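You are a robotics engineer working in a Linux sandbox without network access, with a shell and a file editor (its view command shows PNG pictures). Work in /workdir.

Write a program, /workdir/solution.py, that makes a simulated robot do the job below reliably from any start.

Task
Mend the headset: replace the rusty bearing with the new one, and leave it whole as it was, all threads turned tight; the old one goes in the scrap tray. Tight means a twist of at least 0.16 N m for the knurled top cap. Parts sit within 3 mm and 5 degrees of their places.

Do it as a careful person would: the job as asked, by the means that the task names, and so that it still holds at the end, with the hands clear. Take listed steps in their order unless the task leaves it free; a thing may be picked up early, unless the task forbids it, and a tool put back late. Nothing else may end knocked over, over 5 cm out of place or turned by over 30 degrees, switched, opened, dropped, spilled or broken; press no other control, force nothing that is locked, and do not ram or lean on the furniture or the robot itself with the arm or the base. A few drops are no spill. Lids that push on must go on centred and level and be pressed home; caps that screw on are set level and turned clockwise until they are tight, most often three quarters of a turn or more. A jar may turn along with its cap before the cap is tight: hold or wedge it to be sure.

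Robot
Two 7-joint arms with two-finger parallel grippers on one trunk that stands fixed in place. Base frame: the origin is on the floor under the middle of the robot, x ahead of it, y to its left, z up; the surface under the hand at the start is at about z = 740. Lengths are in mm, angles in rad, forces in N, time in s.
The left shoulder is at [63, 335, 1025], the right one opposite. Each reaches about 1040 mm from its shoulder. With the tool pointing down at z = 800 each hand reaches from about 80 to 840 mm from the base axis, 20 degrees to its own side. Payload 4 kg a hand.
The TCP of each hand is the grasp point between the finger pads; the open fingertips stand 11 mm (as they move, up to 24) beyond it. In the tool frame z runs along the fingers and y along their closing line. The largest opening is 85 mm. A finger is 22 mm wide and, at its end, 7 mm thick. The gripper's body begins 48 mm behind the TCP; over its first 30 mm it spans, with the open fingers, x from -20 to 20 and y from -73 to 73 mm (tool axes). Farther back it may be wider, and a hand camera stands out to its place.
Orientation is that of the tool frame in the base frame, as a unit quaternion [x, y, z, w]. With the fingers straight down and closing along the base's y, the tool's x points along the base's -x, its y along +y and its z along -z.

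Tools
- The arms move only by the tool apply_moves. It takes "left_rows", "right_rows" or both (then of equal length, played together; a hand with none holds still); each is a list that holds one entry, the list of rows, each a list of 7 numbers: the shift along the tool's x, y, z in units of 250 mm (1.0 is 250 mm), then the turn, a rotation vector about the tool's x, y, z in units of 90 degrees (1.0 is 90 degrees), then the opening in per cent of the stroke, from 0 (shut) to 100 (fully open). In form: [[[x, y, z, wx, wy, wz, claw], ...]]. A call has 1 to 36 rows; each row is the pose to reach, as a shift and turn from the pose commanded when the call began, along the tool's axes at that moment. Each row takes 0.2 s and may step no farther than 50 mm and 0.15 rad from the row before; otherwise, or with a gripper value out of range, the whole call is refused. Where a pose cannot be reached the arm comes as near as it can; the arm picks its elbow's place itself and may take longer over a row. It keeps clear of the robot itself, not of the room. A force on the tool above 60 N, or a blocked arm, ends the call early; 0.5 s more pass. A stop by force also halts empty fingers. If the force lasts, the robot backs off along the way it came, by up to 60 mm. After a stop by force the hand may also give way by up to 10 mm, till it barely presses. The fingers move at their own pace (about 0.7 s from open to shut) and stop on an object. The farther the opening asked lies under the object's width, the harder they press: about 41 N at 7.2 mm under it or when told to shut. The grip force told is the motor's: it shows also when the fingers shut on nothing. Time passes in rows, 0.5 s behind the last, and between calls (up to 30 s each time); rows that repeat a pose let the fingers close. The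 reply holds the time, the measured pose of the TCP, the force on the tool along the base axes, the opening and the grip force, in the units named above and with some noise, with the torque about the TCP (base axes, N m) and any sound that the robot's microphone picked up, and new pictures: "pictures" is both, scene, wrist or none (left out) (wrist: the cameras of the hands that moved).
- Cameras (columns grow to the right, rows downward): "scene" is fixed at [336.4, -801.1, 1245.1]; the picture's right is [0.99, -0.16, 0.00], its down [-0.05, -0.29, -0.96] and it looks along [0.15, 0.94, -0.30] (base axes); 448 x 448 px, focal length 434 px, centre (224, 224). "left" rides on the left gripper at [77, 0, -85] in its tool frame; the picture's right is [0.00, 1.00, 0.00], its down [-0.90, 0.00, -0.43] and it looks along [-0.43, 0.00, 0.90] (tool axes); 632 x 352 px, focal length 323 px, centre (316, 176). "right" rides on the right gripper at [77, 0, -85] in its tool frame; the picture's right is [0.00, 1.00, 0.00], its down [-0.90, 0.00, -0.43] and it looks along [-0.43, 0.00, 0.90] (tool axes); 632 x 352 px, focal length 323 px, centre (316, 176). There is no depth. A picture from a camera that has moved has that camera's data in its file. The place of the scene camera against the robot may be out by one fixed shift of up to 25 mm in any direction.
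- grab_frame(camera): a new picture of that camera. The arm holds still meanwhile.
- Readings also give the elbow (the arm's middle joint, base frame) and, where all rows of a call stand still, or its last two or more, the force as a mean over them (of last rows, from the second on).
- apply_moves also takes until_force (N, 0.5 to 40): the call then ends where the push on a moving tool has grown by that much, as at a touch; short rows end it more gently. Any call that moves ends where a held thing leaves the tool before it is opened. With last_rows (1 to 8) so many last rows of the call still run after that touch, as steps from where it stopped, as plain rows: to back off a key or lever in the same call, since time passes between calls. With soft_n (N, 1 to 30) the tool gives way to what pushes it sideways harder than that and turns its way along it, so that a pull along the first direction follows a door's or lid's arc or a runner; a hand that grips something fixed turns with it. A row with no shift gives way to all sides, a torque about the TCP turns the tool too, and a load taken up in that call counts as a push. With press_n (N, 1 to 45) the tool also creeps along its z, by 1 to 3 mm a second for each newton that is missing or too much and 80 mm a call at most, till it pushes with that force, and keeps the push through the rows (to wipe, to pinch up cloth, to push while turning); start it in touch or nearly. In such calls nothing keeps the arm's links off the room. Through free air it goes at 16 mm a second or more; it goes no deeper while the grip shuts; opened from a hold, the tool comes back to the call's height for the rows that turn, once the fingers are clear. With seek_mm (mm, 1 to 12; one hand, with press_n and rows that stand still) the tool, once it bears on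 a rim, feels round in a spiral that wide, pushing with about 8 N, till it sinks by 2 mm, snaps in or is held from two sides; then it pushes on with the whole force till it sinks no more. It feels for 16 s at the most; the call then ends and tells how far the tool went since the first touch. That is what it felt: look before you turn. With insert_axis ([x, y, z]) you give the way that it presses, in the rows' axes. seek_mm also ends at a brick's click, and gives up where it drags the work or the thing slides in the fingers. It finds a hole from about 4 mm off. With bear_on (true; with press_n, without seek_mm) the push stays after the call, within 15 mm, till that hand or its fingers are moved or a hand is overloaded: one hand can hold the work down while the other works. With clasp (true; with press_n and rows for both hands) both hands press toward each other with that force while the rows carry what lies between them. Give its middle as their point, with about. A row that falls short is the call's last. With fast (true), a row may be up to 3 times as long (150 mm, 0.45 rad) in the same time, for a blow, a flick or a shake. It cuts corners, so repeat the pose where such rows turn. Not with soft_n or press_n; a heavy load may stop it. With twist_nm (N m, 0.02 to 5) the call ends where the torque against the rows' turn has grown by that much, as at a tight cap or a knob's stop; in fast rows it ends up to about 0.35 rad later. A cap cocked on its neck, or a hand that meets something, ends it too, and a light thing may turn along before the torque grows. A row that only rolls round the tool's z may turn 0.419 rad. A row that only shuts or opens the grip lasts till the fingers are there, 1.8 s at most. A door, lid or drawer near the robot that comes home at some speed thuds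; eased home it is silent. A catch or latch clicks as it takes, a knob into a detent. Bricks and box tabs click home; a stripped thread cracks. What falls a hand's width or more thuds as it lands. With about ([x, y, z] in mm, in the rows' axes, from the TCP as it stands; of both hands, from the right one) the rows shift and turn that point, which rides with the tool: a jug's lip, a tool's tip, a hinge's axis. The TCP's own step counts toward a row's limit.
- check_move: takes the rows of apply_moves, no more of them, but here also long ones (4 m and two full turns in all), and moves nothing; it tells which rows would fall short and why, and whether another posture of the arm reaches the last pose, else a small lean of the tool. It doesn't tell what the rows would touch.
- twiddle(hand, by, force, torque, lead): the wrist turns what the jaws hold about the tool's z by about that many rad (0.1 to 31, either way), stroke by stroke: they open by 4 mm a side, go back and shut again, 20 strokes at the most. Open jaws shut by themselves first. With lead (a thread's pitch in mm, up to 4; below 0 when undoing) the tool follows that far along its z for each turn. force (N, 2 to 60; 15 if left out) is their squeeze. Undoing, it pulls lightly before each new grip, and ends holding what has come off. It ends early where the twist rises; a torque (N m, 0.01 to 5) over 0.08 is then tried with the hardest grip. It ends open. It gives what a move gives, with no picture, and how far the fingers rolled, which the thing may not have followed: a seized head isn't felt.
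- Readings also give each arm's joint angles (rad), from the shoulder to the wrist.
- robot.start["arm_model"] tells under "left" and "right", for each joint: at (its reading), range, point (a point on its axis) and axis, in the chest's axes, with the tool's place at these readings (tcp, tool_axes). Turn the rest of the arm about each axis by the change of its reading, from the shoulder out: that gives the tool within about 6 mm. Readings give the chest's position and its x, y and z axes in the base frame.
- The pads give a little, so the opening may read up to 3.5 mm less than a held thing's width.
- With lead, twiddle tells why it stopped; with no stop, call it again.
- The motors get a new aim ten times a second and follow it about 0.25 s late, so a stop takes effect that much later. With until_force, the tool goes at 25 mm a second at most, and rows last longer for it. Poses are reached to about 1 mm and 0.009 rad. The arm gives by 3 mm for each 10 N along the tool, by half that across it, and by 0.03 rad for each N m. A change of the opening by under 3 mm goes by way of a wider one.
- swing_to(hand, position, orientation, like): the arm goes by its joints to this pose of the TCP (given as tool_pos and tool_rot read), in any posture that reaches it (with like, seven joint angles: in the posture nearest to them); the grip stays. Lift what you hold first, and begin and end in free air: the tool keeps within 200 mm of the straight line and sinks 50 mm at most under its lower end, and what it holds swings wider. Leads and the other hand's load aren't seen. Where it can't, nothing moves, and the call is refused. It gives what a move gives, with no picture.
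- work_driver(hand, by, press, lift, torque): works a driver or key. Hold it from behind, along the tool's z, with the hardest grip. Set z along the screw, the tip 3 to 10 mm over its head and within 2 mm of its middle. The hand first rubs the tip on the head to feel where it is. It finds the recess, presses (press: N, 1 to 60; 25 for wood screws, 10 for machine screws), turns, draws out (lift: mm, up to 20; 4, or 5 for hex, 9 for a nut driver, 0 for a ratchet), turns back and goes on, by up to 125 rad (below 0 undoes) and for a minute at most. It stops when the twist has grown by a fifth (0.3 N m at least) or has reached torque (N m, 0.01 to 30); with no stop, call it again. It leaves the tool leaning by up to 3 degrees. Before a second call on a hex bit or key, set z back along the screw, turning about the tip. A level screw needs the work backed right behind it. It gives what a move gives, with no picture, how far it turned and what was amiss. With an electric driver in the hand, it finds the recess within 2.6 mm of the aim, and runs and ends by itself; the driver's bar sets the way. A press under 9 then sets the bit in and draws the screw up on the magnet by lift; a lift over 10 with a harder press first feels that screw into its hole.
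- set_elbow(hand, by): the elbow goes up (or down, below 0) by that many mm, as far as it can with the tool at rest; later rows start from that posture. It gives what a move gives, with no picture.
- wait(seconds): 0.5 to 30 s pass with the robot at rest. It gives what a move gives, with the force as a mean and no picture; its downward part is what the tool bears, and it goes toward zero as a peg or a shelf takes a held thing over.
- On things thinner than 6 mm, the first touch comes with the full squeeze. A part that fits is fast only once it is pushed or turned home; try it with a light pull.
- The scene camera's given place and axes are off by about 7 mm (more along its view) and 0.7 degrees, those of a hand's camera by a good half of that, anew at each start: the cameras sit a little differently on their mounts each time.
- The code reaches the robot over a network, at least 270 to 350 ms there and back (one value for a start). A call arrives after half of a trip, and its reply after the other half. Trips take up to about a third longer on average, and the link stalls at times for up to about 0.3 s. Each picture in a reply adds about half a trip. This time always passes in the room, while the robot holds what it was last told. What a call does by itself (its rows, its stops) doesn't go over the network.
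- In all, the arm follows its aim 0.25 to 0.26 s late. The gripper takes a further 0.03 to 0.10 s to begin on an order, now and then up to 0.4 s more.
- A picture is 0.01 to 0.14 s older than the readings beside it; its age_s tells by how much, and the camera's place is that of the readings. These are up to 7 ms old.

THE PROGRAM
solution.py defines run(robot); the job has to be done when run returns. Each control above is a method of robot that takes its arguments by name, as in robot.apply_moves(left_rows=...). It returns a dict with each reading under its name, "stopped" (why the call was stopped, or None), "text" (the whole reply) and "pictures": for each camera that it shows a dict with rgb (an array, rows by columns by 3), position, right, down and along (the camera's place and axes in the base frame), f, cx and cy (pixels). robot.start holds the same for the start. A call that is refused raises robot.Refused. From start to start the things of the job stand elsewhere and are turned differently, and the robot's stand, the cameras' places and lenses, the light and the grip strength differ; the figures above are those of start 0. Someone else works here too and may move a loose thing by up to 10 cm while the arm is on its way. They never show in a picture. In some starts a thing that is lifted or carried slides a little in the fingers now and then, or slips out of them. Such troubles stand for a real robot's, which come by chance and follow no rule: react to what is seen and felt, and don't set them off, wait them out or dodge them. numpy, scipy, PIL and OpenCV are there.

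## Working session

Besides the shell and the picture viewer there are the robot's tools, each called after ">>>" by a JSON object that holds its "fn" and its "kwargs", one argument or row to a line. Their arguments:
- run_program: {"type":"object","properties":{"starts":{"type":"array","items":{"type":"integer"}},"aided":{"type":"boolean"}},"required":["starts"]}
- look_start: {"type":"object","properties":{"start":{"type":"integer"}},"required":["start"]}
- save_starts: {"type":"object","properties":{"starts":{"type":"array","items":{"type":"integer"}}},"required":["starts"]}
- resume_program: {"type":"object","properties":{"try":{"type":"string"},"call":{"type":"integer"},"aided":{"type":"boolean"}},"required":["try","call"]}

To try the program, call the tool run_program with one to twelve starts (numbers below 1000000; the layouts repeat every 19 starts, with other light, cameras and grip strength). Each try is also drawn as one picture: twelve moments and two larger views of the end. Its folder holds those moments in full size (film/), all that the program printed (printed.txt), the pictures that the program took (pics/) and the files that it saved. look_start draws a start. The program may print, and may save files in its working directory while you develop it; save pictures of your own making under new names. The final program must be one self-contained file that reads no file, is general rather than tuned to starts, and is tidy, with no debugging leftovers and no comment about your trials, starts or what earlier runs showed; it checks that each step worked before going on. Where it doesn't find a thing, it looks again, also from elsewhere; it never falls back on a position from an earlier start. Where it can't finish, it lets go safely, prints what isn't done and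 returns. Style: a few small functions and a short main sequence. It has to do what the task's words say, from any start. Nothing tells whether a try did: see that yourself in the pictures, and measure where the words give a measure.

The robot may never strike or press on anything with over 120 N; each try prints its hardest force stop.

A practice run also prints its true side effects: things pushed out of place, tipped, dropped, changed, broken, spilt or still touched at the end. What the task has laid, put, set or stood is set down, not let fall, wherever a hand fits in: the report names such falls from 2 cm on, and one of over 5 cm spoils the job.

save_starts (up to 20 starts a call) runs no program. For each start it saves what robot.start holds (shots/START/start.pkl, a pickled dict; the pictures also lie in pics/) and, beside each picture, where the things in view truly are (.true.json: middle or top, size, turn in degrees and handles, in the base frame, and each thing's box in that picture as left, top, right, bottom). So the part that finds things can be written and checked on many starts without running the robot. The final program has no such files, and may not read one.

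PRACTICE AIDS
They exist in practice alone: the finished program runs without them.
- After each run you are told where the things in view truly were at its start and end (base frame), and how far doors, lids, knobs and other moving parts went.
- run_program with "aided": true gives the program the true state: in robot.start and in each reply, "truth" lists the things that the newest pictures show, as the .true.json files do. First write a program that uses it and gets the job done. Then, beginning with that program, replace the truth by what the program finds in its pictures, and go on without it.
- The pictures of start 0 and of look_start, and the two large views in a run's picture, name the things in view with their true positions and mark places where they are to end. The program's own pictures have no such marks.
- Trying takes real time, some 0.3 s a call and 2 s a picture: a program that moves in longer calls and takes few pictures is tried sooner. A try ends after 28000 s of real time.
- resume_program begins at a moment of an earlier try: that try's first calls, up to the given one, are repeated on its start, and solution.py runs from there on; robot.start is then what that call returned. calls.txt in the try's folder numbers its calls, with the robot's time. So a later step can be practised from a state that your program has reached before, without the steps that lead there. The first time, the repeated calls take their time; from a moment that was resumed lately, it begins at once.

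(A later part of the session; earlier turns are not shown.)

```bash
cd /workdir && sed -n 1,420p dev/main.py
```

```text
"""Swap the rusty bearing of a scooter headset, guided by the right hand's camera and by touch.

Lengths are in mm and angles in degrees. Heights count from the top of the kit's mat.
The pose of a part is (x, y, z, tilt about x, tilt about y) of the middle of its underside;
that of a hand is (x, y, z, yaw, lean about the closing line).
"""
import contextlib
import itertools
from dataclasses import dataclass, field, replace

import cv2
import numpy as np
from scipy.optimize import least_squares
from scipy.spatial.transform import Rotation as Rot

BENCH, TRAY_FLOOR, PEDESTAL, HOLDER_TOP, STEERER_TOP = -12, 4, 10, 14, 276
LOW, HIGH = 70, 320                # heights at which the hand travels
YAW = -20                          # of the working hand, clear of the wrist's stop
STEM, THREAD = 10, 4               # lengths of the cap's stem, and of the part of it that screws in
LUG = 13                           # how far the clamp's lugs stand out
FEELER = 32.5                      # opening at which the fingertips pass the steerer, but not the parts on it
TIGHT = 0.16                       # N m

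# In the kit's frame: the steerer is the origin, and the deck runs along y.
HOLDER_BEARING = -128.8            # direction in which the cap's holder stands
GROUND = (-290, -325), (95, 640)   # corners of the mat with its margin, where a lost part is sought
DECK, DECK_TILT = 49, 8            # height of the deck's plane at the steerer, and its rise toward the tail
LANE, FRONT = (-145, 0), (-15, -165)  # where the hand goes up and down, and where it passes round the fork
SPOTS = [(-150, -210), (-180, 120), (-180, 185), (-80, -205), (-200, -50), (-205, 30), (-115, 120)]
LOOKOUTS = [(-150, 0, 240, YAW, 0), (-190, 180, 210, YAW, 0), (-170, -170, 210, YAW, 0), (-150, 90, 90, YAW, -25),
            (-150, 280, 90, YAW, -25), (10, -130, 200, -270, 0), (-150, 280, 150, -290, 0), (-80, -100, HIGH, YAW, -20),
            (-120, -150, 250, -120, 0), (-150, 130, HIGH, YAW, -20)]
# The steerer, the down tube, the deck, its prop, and the bench beyond the mat: x, y from, y to, radius, bottom, top.
OBSTACLES = [(0, 0, 0, 25, 0, 295), (0, 0, 70, 25, 100, 215), (0, 70, 140, 25, 50, 165), (0, 150, 380, 54, 48, 95),
             (0, 380, 580, 54, 85, 135), (0, 435, 452, 68, 0, 107), (170, -100, 560, 60, 0, 200)]
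SHOE = (0, 0, 0, 32, 0, 12)        # under the fork

# Balls round the hand, in the tool's frame: x, y, z, radius.
HAND = np.array([(0, s * y, z, r) for s in (-1, 1) for y, z, r in ((30, 12, 11), (38, -15, 14), (48, -50, 22))]
                + [(0, 0, -z, 42) for z in (100, 150, 200, 250, 300)] + [(-38, 0, -90, 24), (77, 0, -90, 22)]
                + [(58, y, -141, 22) for y in (-25, 25)])
SHOULDER, ARM, WRIST = (62, -335, 1025), 725, 310  # the right arm's reach, and how far its wrist is behind the TCP
POSTURE = [0, 0.5, -0.5, 1.2, 0.3, 1.7, 2]         # joint angles far from the stops, in rad

# Ranges of hue, saturation and brightness (that of the mat is 1).
COLOURS = dict(wood=(20, 45, 0.3, 0.7, 0.8, 3), red=(-12, 9, 0.5, 1, 0.7, 4), teal=(150, 195, 0.4, 1, 0.3, 4),
               orange=(10, 27, 0.62, 1, 0.9, 4), gold=(29, 52, 0.56, 1, 0.8, 4), blue=(205, 238, 0.35, 1, 0.4, 4),
               brown=(5, 30, 0.25, 0.7, 0.25, 1.25), black=(-30, 330, 0, 0.45, 0, 0.62),
               steel=(-30, 330, 0, 0.36, 0, 9), light=(-30, 330, 0, 0.3, 1.15, 9),
               silver=[(-30, 330, 0, 0.3, 1.2, 9), (-10, 45, 0.08, 0.3, 0.8, 9), (260, 330, 0.12, 0.6, 0.6, 9)])

WHOLE, NEAR, FAR = 0, 1, -1        # the half of a circle that shows, as seen from the camera


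class Stuck(Exception):
    """A step that could not be done."""


@dataclass
class Shape:
    colour: str
    face: tuple                    # radius and height of a circle that has the colour
    edges: list                    # radius, height and visible half of each sharp circle
    least: float = 0.3             # the score that tells it from other things
    tint: float = 0.0              # extra weight on changes of colour, for a thing that mirrors the room


@dataclass(eq=False)
class Part:
    name: str
    width: float
    height: float
    seat: float                    # height of its underside in the headset
    bite: float                    # how far below its top the fingertips can reach there
    shape: Shape
    fallen: Shape = None           # what to look for in a search, if not that shape
    upended: float = np.inf        # height of its top if put on upside down, where that can be felt
    pose: np.ndarray = None        # where it is known to lie, off the steerer
    flipped: bool = False
    balks: int = 0                 # times that it met something too soon when set down
    searches: int = 0              # times that it was sought everywhere in vain
    missed: list = field(default_factory=list)  # grasps that did not get it
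    sought: list = field(default_factory=list)  # places and yaws of close looks that did not show it

    @property
    def top(self):
        return self.seat + self.height


def tube(colour, outer, inner, height):
    return Shape(colour, ((outer + inner) / 2, height),
                 [(outer, height - 0.5, FAR), (outer, 0.5, NEAR), (inner, height - 0.5, NEAR), (inner, 0.5, FAR)])


HOLDER = Shape('wood', (9.5, 14), [(13, 14, WHOLE), (5.85, 12.5, WHOLE)])
STEERER = Shape('steel', (9, 0), [(13.5, -0.5, WHOLE), (3.7, -0.5, WHOLE)])
CAP = Shape('light', (12, 13), [(17.6, 13, WHOLE)], 0.43)
FALLEN_CAP = Shape('silver', CAP.face, CAP.edges + [(17.8, 0, NEAR)], 0.45, 6)
CAP_STEM = Shape('steel', (2, 23), [(2.9, z, WHOLE) for z in (13, 18, 23)], 0.12)  # of a cap that lies upside down
CLAMP = Shape('teal', (17.2, 22), [(18.95, 21.5, FAR), (14.65, 20.25, WHOLE), (14, 1.75, FAR)])
COVER = Shape('black', (19, 8), [(22.8, 0, NEAR), (22.5, 6.8, FAR), (14.7, 10, NEAR), (14.4, 5.2, FAR)], 0.35)
BEARING = Shape('steel', (17.6, 7), [(18.85, 7, WHOLE), (16.5, 7, WHOLE), (14.85, 6.5, NEAR), (20.2, 6.5, FAR)], 0.43)


def vec(*values):
    return np.array(values, float)


def wrap(angle, middle=0.0):
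    return (angle - middle + 180) % 360 - 180 + middle


def heading(way):
    return np.degrees(np.arctan2(way[1], way[0]))


def towards(angle):
    return vec(np.cos(np.radians(angle)), np.sin(np.radians(angle)))


def apart(a, b):
    """Distance on the level between points or poses."""
    return np.linalg.norm(a[..., :2] - b[..., :2], axis=-1)


def near(point, radius):
    return lambda poses: apart(poses, point) < radius


def raised(pose, z):
    return np.r_[pose[:2], max(pose[2], z), pose[3:]]


def tilt_of(poses):
    tilts = np.asarray(poses)[..., 3:]
    return Rot.from_rotvec(np.concatenate([tilts, 0 * tilts[..., :1]], -1), degrees=True)


# ---------------------------------------------------------------- seeing

class View:
    """A picture of the hand camera, with the camera's true mount allowed for."""

    def __init__(self, picture, floor, mount):
        self.picture, self.floor = picture, floor
        self.centre = vec(picture['cx'], picture['cy'])
        self.rgb = np.asarray(picture['rgb'], np.float32)
        self.slopes, self.masks = {}, {}
        soft = cv2.GaussianBlur(self.rgb, (0, 0), 0.7)
        bright = soft.max(2)
        grey = soft[(soft.min(2) > 0.75 * bright) & (bright > 55) & (bright < 135)]
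        self.hsv = cv2.cvtColor(soft / (np.median(grey, 0) if len(grey) else np.float32(90)), cv2.COLOR_RGB2HSV)
        self.hsv[..., 0] = wrap(self.hsv[..., 0], 150)
        self.remount(mount)

    def remount(self, mount):
        axes = np.array([self.picture[k] for k in ('right', 'down', 'along')], float).T
        self.origin = vec(*self.picture['position']) - (0, 0, self.floor) + axes @ mount[:3]
        self.axes = axes @ Rot.from_rotvec(mount[3:], degrees=True).as_matrix()

    def project(self, points):
        d = (points - self.origin) @ self.axes
        return d[..., :2] / np.maximum(d[..., 2:], 1) * self.picture['f'] + self.centre

    def on_level(self, pixels, z):
        rays = np.c_[(pixels - self.centre) / self.picture['f'], np.ones(len(pixels))] @ self.axes.T
        return self.origin + rays * (z - self.origin[2]) / np.minimum(rays[:, 2:], -0.05)

    def mask(self, colour):
        if colour not in self.masks:
            fits = [np.all((self.hsv >= ranges[:, 0]) & (self.hsv <= ranges[:, 1]), 2)
                    for ranges in np.reshape(COLOURS[colour], (-1, 3, 2))]
            self.masks[colour] = np.any(fits, 0).astype(np.float32)
        return self.masks[colour]

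    def slope(self, blur, tint):
        if (blur, tint) not in self.slopes:
            soft = cv2.GaussianBlur(np.sqrt(self.rgb + 4), (0, 0), blur)
            soft = np.dstack([soft, tint * np.clip(soft[..., 0] - soft[..., 2], -0.5, 1.5)]) if tint else soft
            self.slopes[blur, tint] = [cv2.Sobel(soft, cv2.CV_32F, dx, 1 - dx) * blur / 8 for dx in (1, 0)]
        return self.slopes[blur, tint]

    def patches(self, colour, z, least):
        """The patches of a colour that have at least so many pixels, largest first, as points at height z."""
        _, labels, stats, _ = cv2.connectedComponentsWithStats(self.mask(colour).astype(np.uint8))
        return [self.on_level(np.argwhere(labels == k)[:, ::-1] + 0.5, z)
                for k in 1 + np.argsort(-stats[1:, 4]) if stats[k, 4] >= least]


def sample(image, pixels):
    return cv2.remap(image, (pixels - 0.5).astype(np.float32), None, cv2.INTER_LINEAR)


def circles(sizes, poses, count):
    """Points, outward and forward directions of circles (radius, height) on a part at each pose."""
    out = np.tile(np.c_[towards(np.arange(count) * 360 / count).T, np.zeros(count)], (len(sizes), 1))
    radius, height = np.repeat([size[:2] for size in sizes], count, 0).T
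    turn = tilt_of(poses).as_matrix().transpose(0, 2, 1)
    points = out * radius[:, None] + np.outer(height, (0, 0, 1))
    return points @ turn + poses[:, None, :3], out @ turn, np.cross((0, 0, 1), out) @ turn


def colour_score(view, shape, poses):
    """How much of the shape's face has its colour, for each pose; none of it if the face is seen edge-on."""
    points, out, forward = circles([shape.face], poses, 16)
    sight = view.origin - points[:, 0]
    shows = np.sum(np.cross(out[:, 0], forward[:, 0]) * sight, 1) > 0.38 * np.linalg.norm(sight, axis=1)
    return sample(view.mask(shape.colour), view.project(points)).mean(1) * shows


def edge_score(view, shape, poses, blur, count=48):
    """How well the picture's edges follow the shape's circles, from 0 to 1, for each pose."""
    points, out, forward = circles(shape.edges, poses, count)
    pixels = view.project(points)
    way = view.project(points + 0.1 * forward) - pixels
    way /= np.linalg.norm(way, axis=-1, keepdims=True) + 1e-9
    gx, gy = (sample(slope, pixels) for slope in view.slope(blur, shape.tint))
    across = np.linalg.norm(gx * way[..., 1:] - gy * way[..., :1], axis=-1)
    along = np.linalg.norm(gx * way[..., :1] + gy * way[..., 1:], axis=-1)
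    edge = np.maximum(across - along, 0)
    side = np.repeat([e[2] for e in shape.edges], count)
    facing = np.sum(out * (view.origin - points), -1) / np.linalg.norm(view.origin - points, axis=-1)
    weight = np.where(side == WHOLE, 1, np.clip(side * facing * 10 + 0.1, 0, 1))
    return np.sum(weight * edge / (edge + 0.6), 1) / np.sum(weight, 1)


def refine(views, shape, pose, free):
    """Climb to the best pose along the free directions. Gives the pose and its score."""
    steps, size = np.array(list(itertools.product((0, -1, 1), repeat=len(free)))) @ np.array(free, float), 0.5
    for _ in range(60):
        scores = np.mean([edge_score(view, shape, pose + size * steps, 1.0) for view in views], 0)
        pose = pose + size * steps[scores.argmax()]
        size /= 1 if scores.argmax() else 2
        if size < 0.05:
            break
    return pose, scores.max() * np.mean([colour_score(view, shape, pose[None])[0] for view in views]) ** 0.5


def in_batches(score, poses):
    """Score many poses with little memory."""
    return np.concatenate([[], *(score(poses[i:i + 1000]) for i in range(0, len(poses), 1000))])


def shortlist(views, shape, poses, blur, count, keep):
    colour = in_batches(lambda some: colour_score(views[-1], shape, some), poses)
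    poses, weight = poses[colour > 0.3], colour[colour > 0.3] ** 0.5
    edges = in_batches(lambda some: sum(edge_score(view, shape, some, blur, count) for view in views), poses)
    return poses[np.argsort(-edges * weight)[:keep]]


def best_fit(views, shape, poses, free=np.eye(5)[:2]):
    """The best pose that can be climbed to from any of many, and its score."""
    poses = shortlist(views, shape, shortlist(views, shape, poses, 2.0, 14, 400), 1.0, 36, 4)
    return max((refine(views, shape, pose, free) for pose in poses), key=score_of, default=(None, 0.0))


def score_of(found):
    return found[1]


def places(view, rest, where):
    """Poses within a region, two pixels apart, that have the same rest: a height and two tilts."""
    rows, columns = view.rgb.shape[:2]
    points = view.on_level(np.mgrid[0:columns:2, 0:rows:2].reshape(2, -1).T, rest[0])
    points = points[where(points)]
    return np.c_[points, np.tile(rest[1:], (len(points), 1))]


def detect(view, shape, rest, where):
    """The best pose of a shape that rests in a known way within a region, and its score."""
    return best_fit([view], shape, places(view, rest, where))


def rim_depth(shape, tilt):
    return shape.edges[0][0] * np.sin(np.radians(tilt))


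def leaning(view, shape, tilts, where):
    """Poses within a region in which a shape leans with its rim on the mat."""
    return np.concatenate([places(view, (rim_depth(shape, tilt), *tilt * towards(way)), where)
                           for tilt in tilts for way in range(0, 360, 24)])


def triangulate(views, shape, where):
    """The best pose of a shape that lies flat, or else leans, and its score."""
    flat = max((best_fit(views, shape, places(views[-1], (z, 0, 0), where))
                for z in (BENCH, 0, TRAY_FLOOR, PEDESTAL, HOLDER_TOP)), key=score_of)
    pose, score = best_fit(views, shape, leaning(views[-1], shape, (17, 30, 45), where), np.diag((1, 1, 1, 3, 3)))
    tilt = np.linalg.norm(pose[3:]) if score > flat[1] + 0.03 else 0
    return (pose, score) if 8 < tilt < 65 and pose[2] > rim_depth(shape, tilt) - 3 else flat


def lug_heading(view, pose):
    """Direction in which the clamp's two lugs point."""
    angles = np.arange(0, 360, 0.5)
    points = circles([(r, h) for r in (25, 27, 29) for h in (14, 17, 20)], pose[None], len(angles))[0]
    teal = sample(view.mask('teal'), view.project(points)).reshape(-1, len(angles)).mean(0)
    rough = angles[np.argmax([teal[abs(wrap(angles - a)) < 20].sum() for a in angles])]
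    close = abs(wrap(angles - rough)) < 35
    return rough + np.average(wrap(angles - rough)[close], weights=teal[close] + 1e-9)


def bolt_side(view, pose, lugs):
    """On which side of the clamp's lugs the bolt's head shows: from 1 if it lies right way up, to -1 if not."""
    turn = tilt_of(pose) * Rot.from_euler('z', lugs, degrees=True)
    head = np.mgrid[22:31, 13:18, 11:12].reshape(3, -1).T
    pixels = view.project(np.array([turn.apply(head * (1, side, 1)) + pose[:3] for side in (1, -1)]))
    left, right = np.hypot(*(sample(slope, pixels) for slope in view.slope(1.5, 0))).mean((1, 2))
    return (left - right) / (left + right + 0.01)


def box_round(points):
    """The smallest rectangle round points on the level: x, y, width, length, and the heading of its width."""
    middle, sides, angle = cv2.minAreaRect(points[:, :2].astype(np.float32))
    return vec(*middle, *sorted(sides), angle + 90 * (sides[0] > sides[1]))


def spot_tray(view):
    boxes = map(box_round, view.patches('red', 15, 500)[:1])
    return next((box[:2] for box in boxes if 75 < box[2] < 125 and 100 < box[3] < 160), None)


def spot_rims(views, part):
    """Boxes round what looks like the rim of a part on edge in more than one view, slimmest first."""
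    colour = (part.fallen or part.shape).colour
    boxes = [box_round(patch) for view in views for patch in view.patches(colour, 0.8 * part.width, 60)]
    boxes = [box for box in boxes if box[2] > 0.9 * part.height and 0.65 < box[3] / part.width < 1.5]
    twice = [box for box in boxes if sum(apart(box, other) < 10 for other in boxes) > 1]
    return sorted(twice, key=lambda box: box[2] / box[3])


# ---------------------------------------------------------------- moving

def attitude(yaw, lean=0.0):
    return Rot.from_euler('ZY', (yaw, 180 + lean), degrees=True)


def backed(pose, distance):
    """A hand's pose, drawn back along the fingers."""
    return np.r_[pose[:3] - attitude(*pose[3:]).apply((0, 0, distance)), pose[3:]]


def reach(gap):
    """How far the fingertips stand beyond the TCP at an opening."""
    return np.sqrt(57.15 ** 2 - (gap / 2 - 5) ** 2) - 32.8


class Hand:
    """One arm, moved through poses in the base frame, with its gripper rolled by a fixed angle."""

    def __init__(self, robot, side, roll=0.0):
        self.robot, self.side = robot, side
        self.roll = Rot.from_euler('z', roll, degrees=True)
        self.floor = 740.0 - BENCH
        self.mount = np.zeros(6)
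        wound = robot.start[side + '_joint angles'][6] < 0  # the wrist stands a full turn from its usual angle
        self.goal = vec(0, 0, 0, roll + wound * (360 if side == 'left' else -360), 0)
        self.resync(robot.start)

    def read(self, reply):
        self.reply, self.stopped = reply, reply['stopped']
        self.pos = vec(*reply[self.side + '_tool_pos']) - (0, 0, self.floor)
        self.rot = Rot.from_quat(reply[self.side + '_tool_rot'])
        self.opening = reply[self.side + '_opening']
        self.force, self.torque = vec(*reply[self.side + '_ft_force']), vec(*reply[self.side + '_ft_torque'])

    def resync(self, reply, gap=None):
        """Take the measured pose for the commanded one."""
        self.read(reply)
        _, across, along = (self.rot * self.roll.inv()).as_matrix().T
        yaw = wrap(heading(across) - 90, self.goal[3])
        self.goal = vec(*self.pos, yaw, heading((-along[2], -along[:2] @ towards(yaw))))
        self.aim, self.aim_rot, self.gain = self.pos, self.rot, 0.9
        self.gap = self.opening if gap is None else gap

    def send(self, poses, **options):
        back, turns = self.aim_rot.inv(), [attitude(*p[3:]) * self.roll for p in poses]
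        rows = [[*back.apply(p[:3] - self.aim) / 250, *(back * turn).as_rotvec(degrees=True) / 90,
                 min(self.gap / 0.85, 100)] for p, turn in zip(poses, turns)]
        self.read(self.robot.apply_moves(**{self.side + '_rows': [np.array(rows).tolist()]}, **options))
        self.goal, off = poses[-1], (turns[-1].inv() * self.rot).as_rotvec()
        if self.stopped or np.linalg.norm(self.pos - self.goal[:3]) > 6 or np.linalg.norm(off) > 0.07:
            self.resync(self.reply, self.gap)
            return False
        self.aim = self.goal[:3] + self.gain * (self.pos - self.goal[:3])
        self.aim_rot, self.gain = turns[-1] * Rot.from_rotvec(self.gain * off), 0.35
        return True

    def move(self, *poses, gap=None, step=40.0, hold=0, pictures='none', **options):
        """Go straight through poses, which keep what they leave out. Tells whether the hand got there."""
        self.gap = self.gap if gap is None else gap
        path = [self.goal]
        for pose, size in zip(poses, np.broadcast_to(step, len(poses))):
            pose = np.r_[pose, path[-1][len(pose):]]
            way = pose - path[-1]
            count = np.ceil(max(np.linalg.norm(way[:3]) / size, np.linalg.norm(way[3:]) / 7.6) - 0.01)
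            path += list(np.linspace(path[-1], pose, int(count) + 1)[1:])
        path, shortfalls = (path[1:] or path) + [path[-1]] * hold, 0
        while path:
            now = list(itertools.takewhile(lambda p: abs(p[3] - self.goal[3]) < 140, path[:36]))
            if self.send(now, pictures='none' if path[len(now):] else pictures, **options):
                path = path[len(now):]
                continue
            if self.stopped or self.pushes():
                return False
            self.raise_elbow()
            path, shortfalls = path[np.linalg.norm(np.array(now) - self.goal, axis=1).argmin():], shortfalls + 1
            if shortfalls > 2 or np.any(np.abs(path[0] - self.goal) > (25, 25, 25, 5, 5)):
                return False
        return True

    def raise_elbow(self):
        """Give the wrist its room back, which it loses as the elbow sinks."""
        with contextlib.suppress(self.robot.Refused):
            self.resync(self.robot.set_elbow(hand=self.side, by=300), self.gap)

    def stand_by(self, pose):
        """Rise to a pose in free air, and there leave a posture that would run a joint into its stop."""
        self.move(raised(self.goal, HIGH), pose)
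        reply, side = self.reply, self.side
```

```bash
cd /workdir && sed -n 420,800p dev/main.py
```

```text
        reply, side = self.reply, self.side
        joints = vec(*reply[side + '_joint angles'])
        if joints[1] < 0 or np.abs(joints - POSTURE).max() > 2:
            with contextlib.suppress(self.robot.Refused):
                self.resync(self.robot.swing_to(hand=side, position=reply[side + '_tool_pos'],
                                                orientation=reply[side + '_tool_rot'], like=POSTURE), self.gap)

    def shift(self, way, **options):
        return self.move(self.goal[:3] + way, **options)

    def settle(self, pose):
        """Come at a pose from above till the hand is right there."""
        for _ in range(4):
            if self.pushes() or (apart(self.pos, pose) < 0.9 and abs(self.pos[2] - pose[2]) < 0.4):
                return
            self.move(raised(pose, pose[2] + 2), pose)

    def grip(self, gap, **options):
        self.move(gap=gap, hold=2, **options)

    def pushes(self):
        return np.linalg.norm(self.force) > 6

    def grips(self):
        return self.opening > self.gap + 2

    def holds(self, part):
        return self.gap < part.width - 5 and abs(self.opening - part.width) < 2.5

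    def stay(self, count=2, pictures='none', **options):
        rows = [[0, 0, 0, 0, 0, 0, min(self.gap / 0.85, 100)]] * count
        self.resync(self.robot.apply_moves(**{self.side + '_rows': [rows]}, pictures=pictures, **options), self.gap)

    def view(self):
        if self.side not in (self.reply.get('pictures') or {}):
            self.stay(pictures='wrist')
        return View(self.reply['pictures'][self.side], self.floor, self.mount)


# ---------------------------------------------------------------- the job

class Job:
    def __init__(self, robot):
        self.robot, self.hand, self.helper = robot, Hand(robot, 'right'), Hand(robot, 'left', roll=-90)
        self.cap = Part('top cap', 36, 13, 278, 12, CAP, FALLEN_CAP, upended=289)
        self.clamp = Part('clamp', 38.5, 22, 256, 24, CLAMP)
        self.orange = Part('orange spacer', 35.5, 10, 246, 9.6, tube('orange', 17.9, 14.9, 10))
        self.gold = Part('gold spacer', 35.5, 10, 236, 9.6, tube('gold', 17.9, 14.9, 10))
        self.cover = Part('dust cover', 44.5, 11, 225, 16, COVER, upended=240)
        self.ring = Part('compression ring', 35.5, 5, 224, 4.6, tube('blue', 17.9, 14.8, 5))
        self.rusty = Part('rusty bearing', 40, 7, 217, 4.6, tube('brown', 20.3, 14.9, 7))
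        self.new = Part('new bearing', 40, 7, 217, 4.6, BEARING)
        self.stack = [self.ring, self.cover, self.gold, self.orange, self.clamp]
        self.parts = [self.rusty, self.new, *self.stack, self.cap]
        self.axis = self.holder = self.tray = None
        self.yaw = 0.0                 # of the kit
        self.lugs = self.lugs_home = 90.0  # where the clamp's lugs point, and where they did at first
        self.lugs_held = 180.0         # the same against the hand's yaw
        self.middle = 0.0              # of the fingers, along the tool's y
        self.held = np.zeros(3)        # underside of the held part, in the tool's frame
        self.held_tilt = 0.0           # about the closing line

    # ---- getting about

    def in_kit(self, x, y):
        return self.axis + x * towards(self.yaw) + y * towards(self.yaw + 90)

    def kit_xy(self, points):
        return (points[..., :2] - self.axis) @ np.array([towards(self.yaw), towards(self.yaw + 90)]).T

    def over(self, xy, z, yaw=YAW):
        """The hand's pose that has the middle of its fingers over a point."""
        return vec(*(xy[:2] - self.middle * towards(yaw + 90)), z, yaw, 0)

    def clearance(self, pose, obstacles=OBSTACLES):
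        """Room between obstacles and the hand at a pose."""
        balls = attitude(*pose[3:]).apply(HAND[:, :3]) + pose[:3]
        (x, y), z = self.kit_xy(balls).T, balls[:, 2]

        def room(x0, y0, y1, radius, bottom, top):
            beside = np.maximum(np.hypot(x - x0, y - np.clip(y, y0, y1)) - radius, 0)
            return (np.hypot(beside, z - np.clip(z, bottom, top)) - HAND[:, 3]).min()
        return min(room(*obstacle) for obstacle in obstacles)

    def awkwardness(self, pose):
        """How unfit a pose is: near the frame, out of reach, leaning, or turned far."""
        wrist = backed(pose, WRIST)[:3] + (0, 0, self.hand.floor)
        return (3 * max(15 - self.clearance(pose), 0) + 3 * max(np.linalg.norm(wrist - SHOULDER) - ARM, 0)
                + abs(pose[4]) / 3 + abs(pose[3] - YAW) / 100 + 30 * (abs(pose[3] + 160) > 155))

    def detour(self, start, goal):
        """The plainest way round the frame that has room."""
        def way(*vias):
            poses = [vec(*self.in_kit(*via), max(start[2], goal[2]), goal[3], 0) for via in vias]
            return [start, *(np.r_[pose[:3], start[3], 0] for pose in poses[:1]), *poses, goal]

        def room(poses):
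            return min(20, *(self.clearance(p) for a, b in zip(poses, poses[1:]) for p in np.linspace(a, b, 15)))
        return max((way(), way(LANE), way(FRONT), way(LANE, FRONT), way(FRONT, LANE)), key=room)

    def route(self, start, goal):
        """The way between two poses: over the frame when high, round it when low, and up or down in the lane."""
        def overhead(pose):
            return pose[2] > HIGH - 30 or apart(pose, self.axis) < 15
        if apart(start, goal) < 8 and np.abs(start - goal)[3:].max() < 5:
            return []
        if overhead(goal):
            return [raised(start, HIGH), raised(goal, HIGH)] if overhead(start) else self.route(goal, start)[::-1]
        if not overhead(start):
            return self.detour(raised(start, LOW), raised(goal, LOW))
        lane = vec(*self.in_kit(*LANE), max(goal[2], LOW), goal[3], 0)
        return [raised(start, HIGH), raised(lane, HIGH), *self.detour(lane, raised(goal, LOW))]

    def travel(self, goal, **options):
        """Go to a pose, and feel the way over the last stretch if that ends close by the frame."""
        route = self.route(self.hand.goal, goal)
        if len(route) > 1 and goal[2] < HIGH - 30 and self.clearance(goal) < 12:
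            return (self.hand.move(*route[:-1], gap=options.get('gap'))
                    and self.hand.move(goal, until_force=8, **options))
        return self.hand.move(*route, goal, **options)

    def look_from(self, pose, gap=None):
        self.travel(pose, gap=gap, hold=1, pictures='wrist')
        return self.hand.view()

    # ---- finding the kit

    def survey(self):
        self.stow_helper()
        self.holder = self.look_for('holder', self.spot_holder)
        self.set_axis(self.look_for('top cap', self.spot_cap))
        self.tray = self.look_for('scrap tray', spot_tray)
        self.hand.stand_by(vec(470, -170, 430, 0, 0))
        self.calibrate()
        while not self.locate(self.new):
            print('Looking again for the new bearing.')
        self.sight_cap()

    def stow_helper(self):
        self.helper.stand_by(vec(430, 590, 450, 20, 0))

    def look_for(self, name, finder):
        """Look from where the hand is, and then from high over the bench, till the finder gives something."""
        found = finder(self.hand.view())
        for x, y in ((450, -60), (450, -240), (450, 140), (330, 140), (330, -60)):
            if found is None:
                self.hand.move(raised(self.hand.goal, HIGH), vec(x, y, 430, 0, 0), hold=1, pictures='wrist')
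                found = finder(self.hand.view())
        if found is None:
            raise Stuck(f'the {name} is not to be seen')
        return found

    def spot_holder(self, view):
        pose, score = detect(view, HOLDER, (0, 0, 0), near(view.origin, 700))
        return pose if score > 0.45 else None

    def spot_cap(self, view):
        teal = [patch.mean(0) for patch in view.patches('teal', self.clamp.top - 8, 60)]
        if not teal or abs(apart(teal[0], self.holder) - 167) > 50:
            return None
        pose, score = detect(view, CAP, (self.cap.seat, 0, 0), near(teal[0], 35))
        return pose if score > 0.35 else None

    def set_axis(self, pose):
        self.axis = pose[:2]
        self.yaw = wrap(heading(self.holder[:2] - self.axis) - HOLDER_BEARING)

    def calibrate(self):
        """Find the camera's true mount from views of the holder, and the mat's height by touching that."""
        hand, views = self.hand, []
        self.travel(self.over(self.holder, 110))
        for x, y, z, yaw in [(0, 0, 110, 0), (45, -15, 165, 0), (-60, -35, 125, 0), (20, 30, 85, 0), (0, 0, 65, 0),
                             (0, 0, 65, -90), (-45, -15, 145, -90), (-40, -30, 145, -180), (0, 0, 65, -180)]:
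            place = self.holder[:2] + self.in_kit(x, y) - self.axis
            hand.move(self.over(place, z, YAW + yaw), hold=2, pictures='wrist')
            view = hand.view()
            pose, score = detect(view, HOLDER, (0, 0, 0), near(self.holder, 30))
            if score > 0.45:
                views.append((view, view.project(pose[:3] + (0, 0, HOLDER_TOP))))
        if len(views) < 6:
            raise Stuck('the camera could not be calibrated')
        self.solve_mount(views)
        hand.move(self.over(self.holder, 65), gap=14)
        if hand.move(self.over(self.holder, 46), self.over(self.holder, 22), step=(5, 1.5), until_force=3):
            raise Stuck('the holder was not felt')
        hand.floor = self.helper.floor = hand.floor + hand.pos[2] - reach(14) - HOLDER_TOP
        hand.resync(hand.reply)
        self.helper.resync(hand.reply)
        self.solve_mount(views)

    def solve_mount(self, views):
        def errors(x):
            for view, _ in views:
                view.floor = self.hand.floor
                view.remount(x[:6])
            seen = [view.project(vec(*x[6:], HOLDER_TOP)) - pixel for view, pixel in views]
            return np.r_[np.ravel(seen) / 0.3, x[:3] / 8, x[3:6] / 0.6]
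        best = least_squares(errors, np.r_[self.hand.mount, self.holder[:2]], loss='soft_l1').x
        self.hand.mount, self.holder = best[:6], best[6:]

    def sight_cap(self):
        """Measure the steerer's axis on the cap, from two sides, and how the clamp is turned."""
        for _ in range(3):
            views = [self.look_from(self.over(self.axis, HIGH, yaw), gap=60) for yaw in (YAW, -90)]
            seen = [detect(view, CAP, (self.cap.seat, 0, 0), near(self.axis, 25)) for view in views]
            if min(score for _, score in seen) > 0.35 and apart(seen[0][0], seen[1][0]) < 1.5:
                self.set_axis((seen[0][0] + seen[1][0]) / 2)
                self.lugs = self.lugs_home = lug_heading(views[1], vec(*self.axis, self.clamp.seat, 0, 0))
                return
            self.set_axis(self.look_for('top cap', self.spot_cap))
        raise Stuck('the top cap could not be measured')

    def follow_kit(self, view):
        """See that the steerer stands where it did, and go by its new place if not. Tells whether it has moved."""
        tops = [(STEERER, STEERER_TOP), (CAP, self.cap.seat), (CAP, self.cap.seat + THREAD)]
        for radius in (2, 110):
            pose, score = max((detect(view, shape, (z, 0, 0), near(self.axis, radius)) for shape, z in tops),
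                              key=score_of)
            if score > (0.3 if radius == 2 else 0.55):
                way = pose[:2] - self.axis
                if np.linalg.norm(way) < 3:
                    return False
                self.axis, self.holder = self.axis + way, self.holder + way
                return True
        return False

    # ---- finding a loose part

    def neighbours(self, part):
        """Places of the other things that are known to lie about."""
        return [p.pose[:2] for p in self.parts if p.pose is not None and p is not part]

    def note_pose(self, part, view, pose):
        part.pose = pose
        if part is self.clamp:
            self.lugs = lug_heading(view, pose)

    def confirm(self, part, view):
        """Tells whether the part lies as it is thought to, and corrects its place."""
        pose, score = detect(view, part.shape, part.pose[2:], near(part.pose, 6))
        if score > part.shape.least:
            self.note_pose(part, view, pose)
        return score > part.shape.least

    def close_look(self, part):
        return self.confirm(part, self.look_from(backed(self.grasp_for(part), 50), gap=part.width + 14))

    def locate(self, part):
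        """See how a loose part lies, looking round for it if need be. Tells whether it was found."""
        if part.pose is not None:
            if (not part.missed and self.close_look(part)) or self.examine(part, part.pose):
                return True
        views = []
        for x, y, *pose in LOOKOUTS:
            view, wrong = self.look_from(vec(*self.in_kit(x, y), *pose), gap=85), []
            views.append(view)
            for _ in range(2):
                guess = self.guess(part, view, wrong)
                if guess is None:
                    break
                if self.examine(part, guess):
                    return True
                wrong.append(guess)
        part.searches += 1
        if part.searches == 3:
            raise Stuck(f'the {part.name} is not to be seen')
        taken = self.neighbours(part) + [self.holder]
        for box in spot_rims(views, part):
            if self.vacant(box, taken, 20):
                self.topple(box)
                taken.append(box)
        return False

    def vacant(self, poses, taken, berth):
        """Which poses are on the mat or close by it, and clear of the fork and of places that are taken."""
        inside = np.all((self.kit_xy(poses) > GROUND[0]) & (self.kit_xy(poses) < GROUND[1]), -1)
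        return np.all([inside] + [apart(poses, place) > berth for place in taken + [self.axis]], 0)

    def topple(self, box):
        """Brush across a place, high enough to miss whatever lies flat, to lay down a part that stands on edge."""
        strokes = [[backed(vec(*box[:2] + along * towards(way), 28 + abs(lean) / 6, yaw, lean), reach(10))
                    for along in (-38, 22)]
                   for way in box[4] + vec(0, 180) for yaw, lean in ((YAW, 0), (-90, 0), (YAW, -25))]
        stroke = min(strokes, key=lambda poses: sum(map(self.awkwardness, poses)) + self.kit_xy(poses[1])[0] / 100)
        if min(map(self.clearance, stroke)) > 0 and self.travel(raised(stroke[0], 100), gap=10):
            self.hand.move(*stroke, step=5, until_force=4)
            self.hand.move(raised(self.hand.goal, 100))

    def on_deck(self, view, where):
        """Poses within a region in which a part lies flat on the deck."""
        def strip(y):
            rest = (DECK + y * np.tan(np.radians(DECK_TILT)), *DECK_TILT * towards(self.yaw))
            poses = places(view, rest, where)
            return poses[np.all(abs(self.kit_xy(poses) - (0, y)) < (45, 15), 1)]
        return np.concatenate([strip(y) for y in range(185, 560, 30)])

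    def guess(self, part, view, wrong):
        """The likeliest place of a part in a picture taken from afar."""
        def where(poses, berth=18):
            return self.vacant(poses, self.neighbours(part) + wrong, berth) & (apart(poses, view.origin) < 400)
        shape = part.fallen or part.shape
        pose, score = max(detect(view, shape, (0, 0, 0), where), best_fit([view], shape, self.on_deck(view, where)),
                          key=score_of)
        if score < shape.least:
            tilted = best_fit([view], shape, leaning(view, shape, [33], where))
            pose, score = tilted if tilted[1] > shape.least else (pose, score)
        return pose if score > 0.7 * shape.least and where(pose, 8) else None

    def vantage(self, part, place):
        """Two poses side by side from which the camera has a free view of a place, from a new side if it can."""
        def pair(yaw, back):
            middle = place[:2] - back * towards(yaw)
            return [self.over(middle + side * towards(yaw + 90), 100, yaw) for side in (-50, 50)]

        def cost(poses):
            below_camera = [pose - (*50 * towards(pose[3]), 40, 0, 0) for pose in poses]
            stale = sum(apart(place, old) < 30 and abs(wrap(poses[0][3] - old[2])) < 70 for old in part.sought)
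            return sum(map(self.awkwardness, poses + below_camera)) + apart(poses[0], place) / 100 + 15 * stale
        pairs = [pair(yaw, back) for yaw in YAW - 45 * np.arange(7) for back in (0, 45, 80)]
        return min((poses for poses in pairs if min(map(self.clearance, poses)) > -5), key=cost, default=None)

    def examine(self, part, guess):
        """Look closely at a place, from two sides if on the bench. Tells whether the part is there, and notes how."""
        if guess[2] > DECK:
            part.pose, part.flipped = guess, part is self.cap
            part.pose = part.pose if self.close_look(part) else None
            return part.pose is not None
        vantage = self.vantage(part, guess)
        if vantage is None:
            return False
        views = [self.look_from(pose, gap=85) for pose in vantage]

        def where(poses, radius=25):
            others = [place for place in self.neighbours(part) if apart(place, guess) > 4]
            return np.all([apart(poses, guess) < radius] + [apart(poses, place) > 8 for place in others], 0)
        shape, is_cap = part.fallen or part.shape, part is self.cap
        pose, score = triangulate(views, shape, where)
        stem = np.mean([edge_score(view, CAP_STEM, pose[None], 1.0) for view in views]) if is_cap and score else 0
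        if score + stem / 2 < shape.least or not where(pose, 50):
            part.pose = None
            part.sought.append(np.r_[guess[:2], vantage[0][3]])
            return False
        part.flipped = stem > CAP_STEM.least or (is_cap and pose[2] < STEM - 3 and not pose[3:].any())
        self.note_pose(part, views[-1], pose)
        if part is self.clamp and self.close_look(part):
            part.flipped = bolt_side(self.hand.view(), part.pose, self.lugs) < -0.25
        return True

    # ---- in the hand

    def note_hold(self, part, pose):
        """Note how a part that has just been gripped at a pose sits in the fingers."""
        hand = self.hand
        self.held = hand.rot.inv().apply(pose[:3] - hand.pos)
        self.held[1], self.held_tilt = self.middle, pose[3:] @ towards(hand.goal[3] + 90) - hand.goal[4]
        if part is self.clamp:
            self.lugs_held = self.lugs - hand.goal[3]
        part.pose, part.missed, part.sought, part.searches = None, [], [], 0

    def close_on(self, part, pose):
        self.hand.grip(part.width - 10)
        if self.hand.holds(part):
            self.note_hold(part, pose)
        return self.hand.holds(part)

    def held_at(self):
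        return self.hand.pos + self.hand.rot.apply(self.held)

    def overhang(self, part):
        """How far the fingertips stand out beyond the held part."""
        return reach(part.width) - self.held[2]

    def holds_above(self, part, z):
        return self.hand.holds(part) and self.held_at()[2] > z

    def check_hold(self, part):
        """See where the part sits in the fingers: at the noted depth and tilt, unless it has plainly slid."""
        hand, shape = self.hand, part.shape
        view, (x, y, z) = hand.view(), np.c_[hand.rot.as_matrix().T, np.zeros((3, 2))]
        noted = np.r_[self.held_at(), (hand.goal[4] + self.held_tilt) * y[:2]]
        sight, pivot = np.r_[noted[:3] - view.origin, 0, 0] / 70, np.r_[-x[:3] * part.height / 28, 2 * y[:2]]
```

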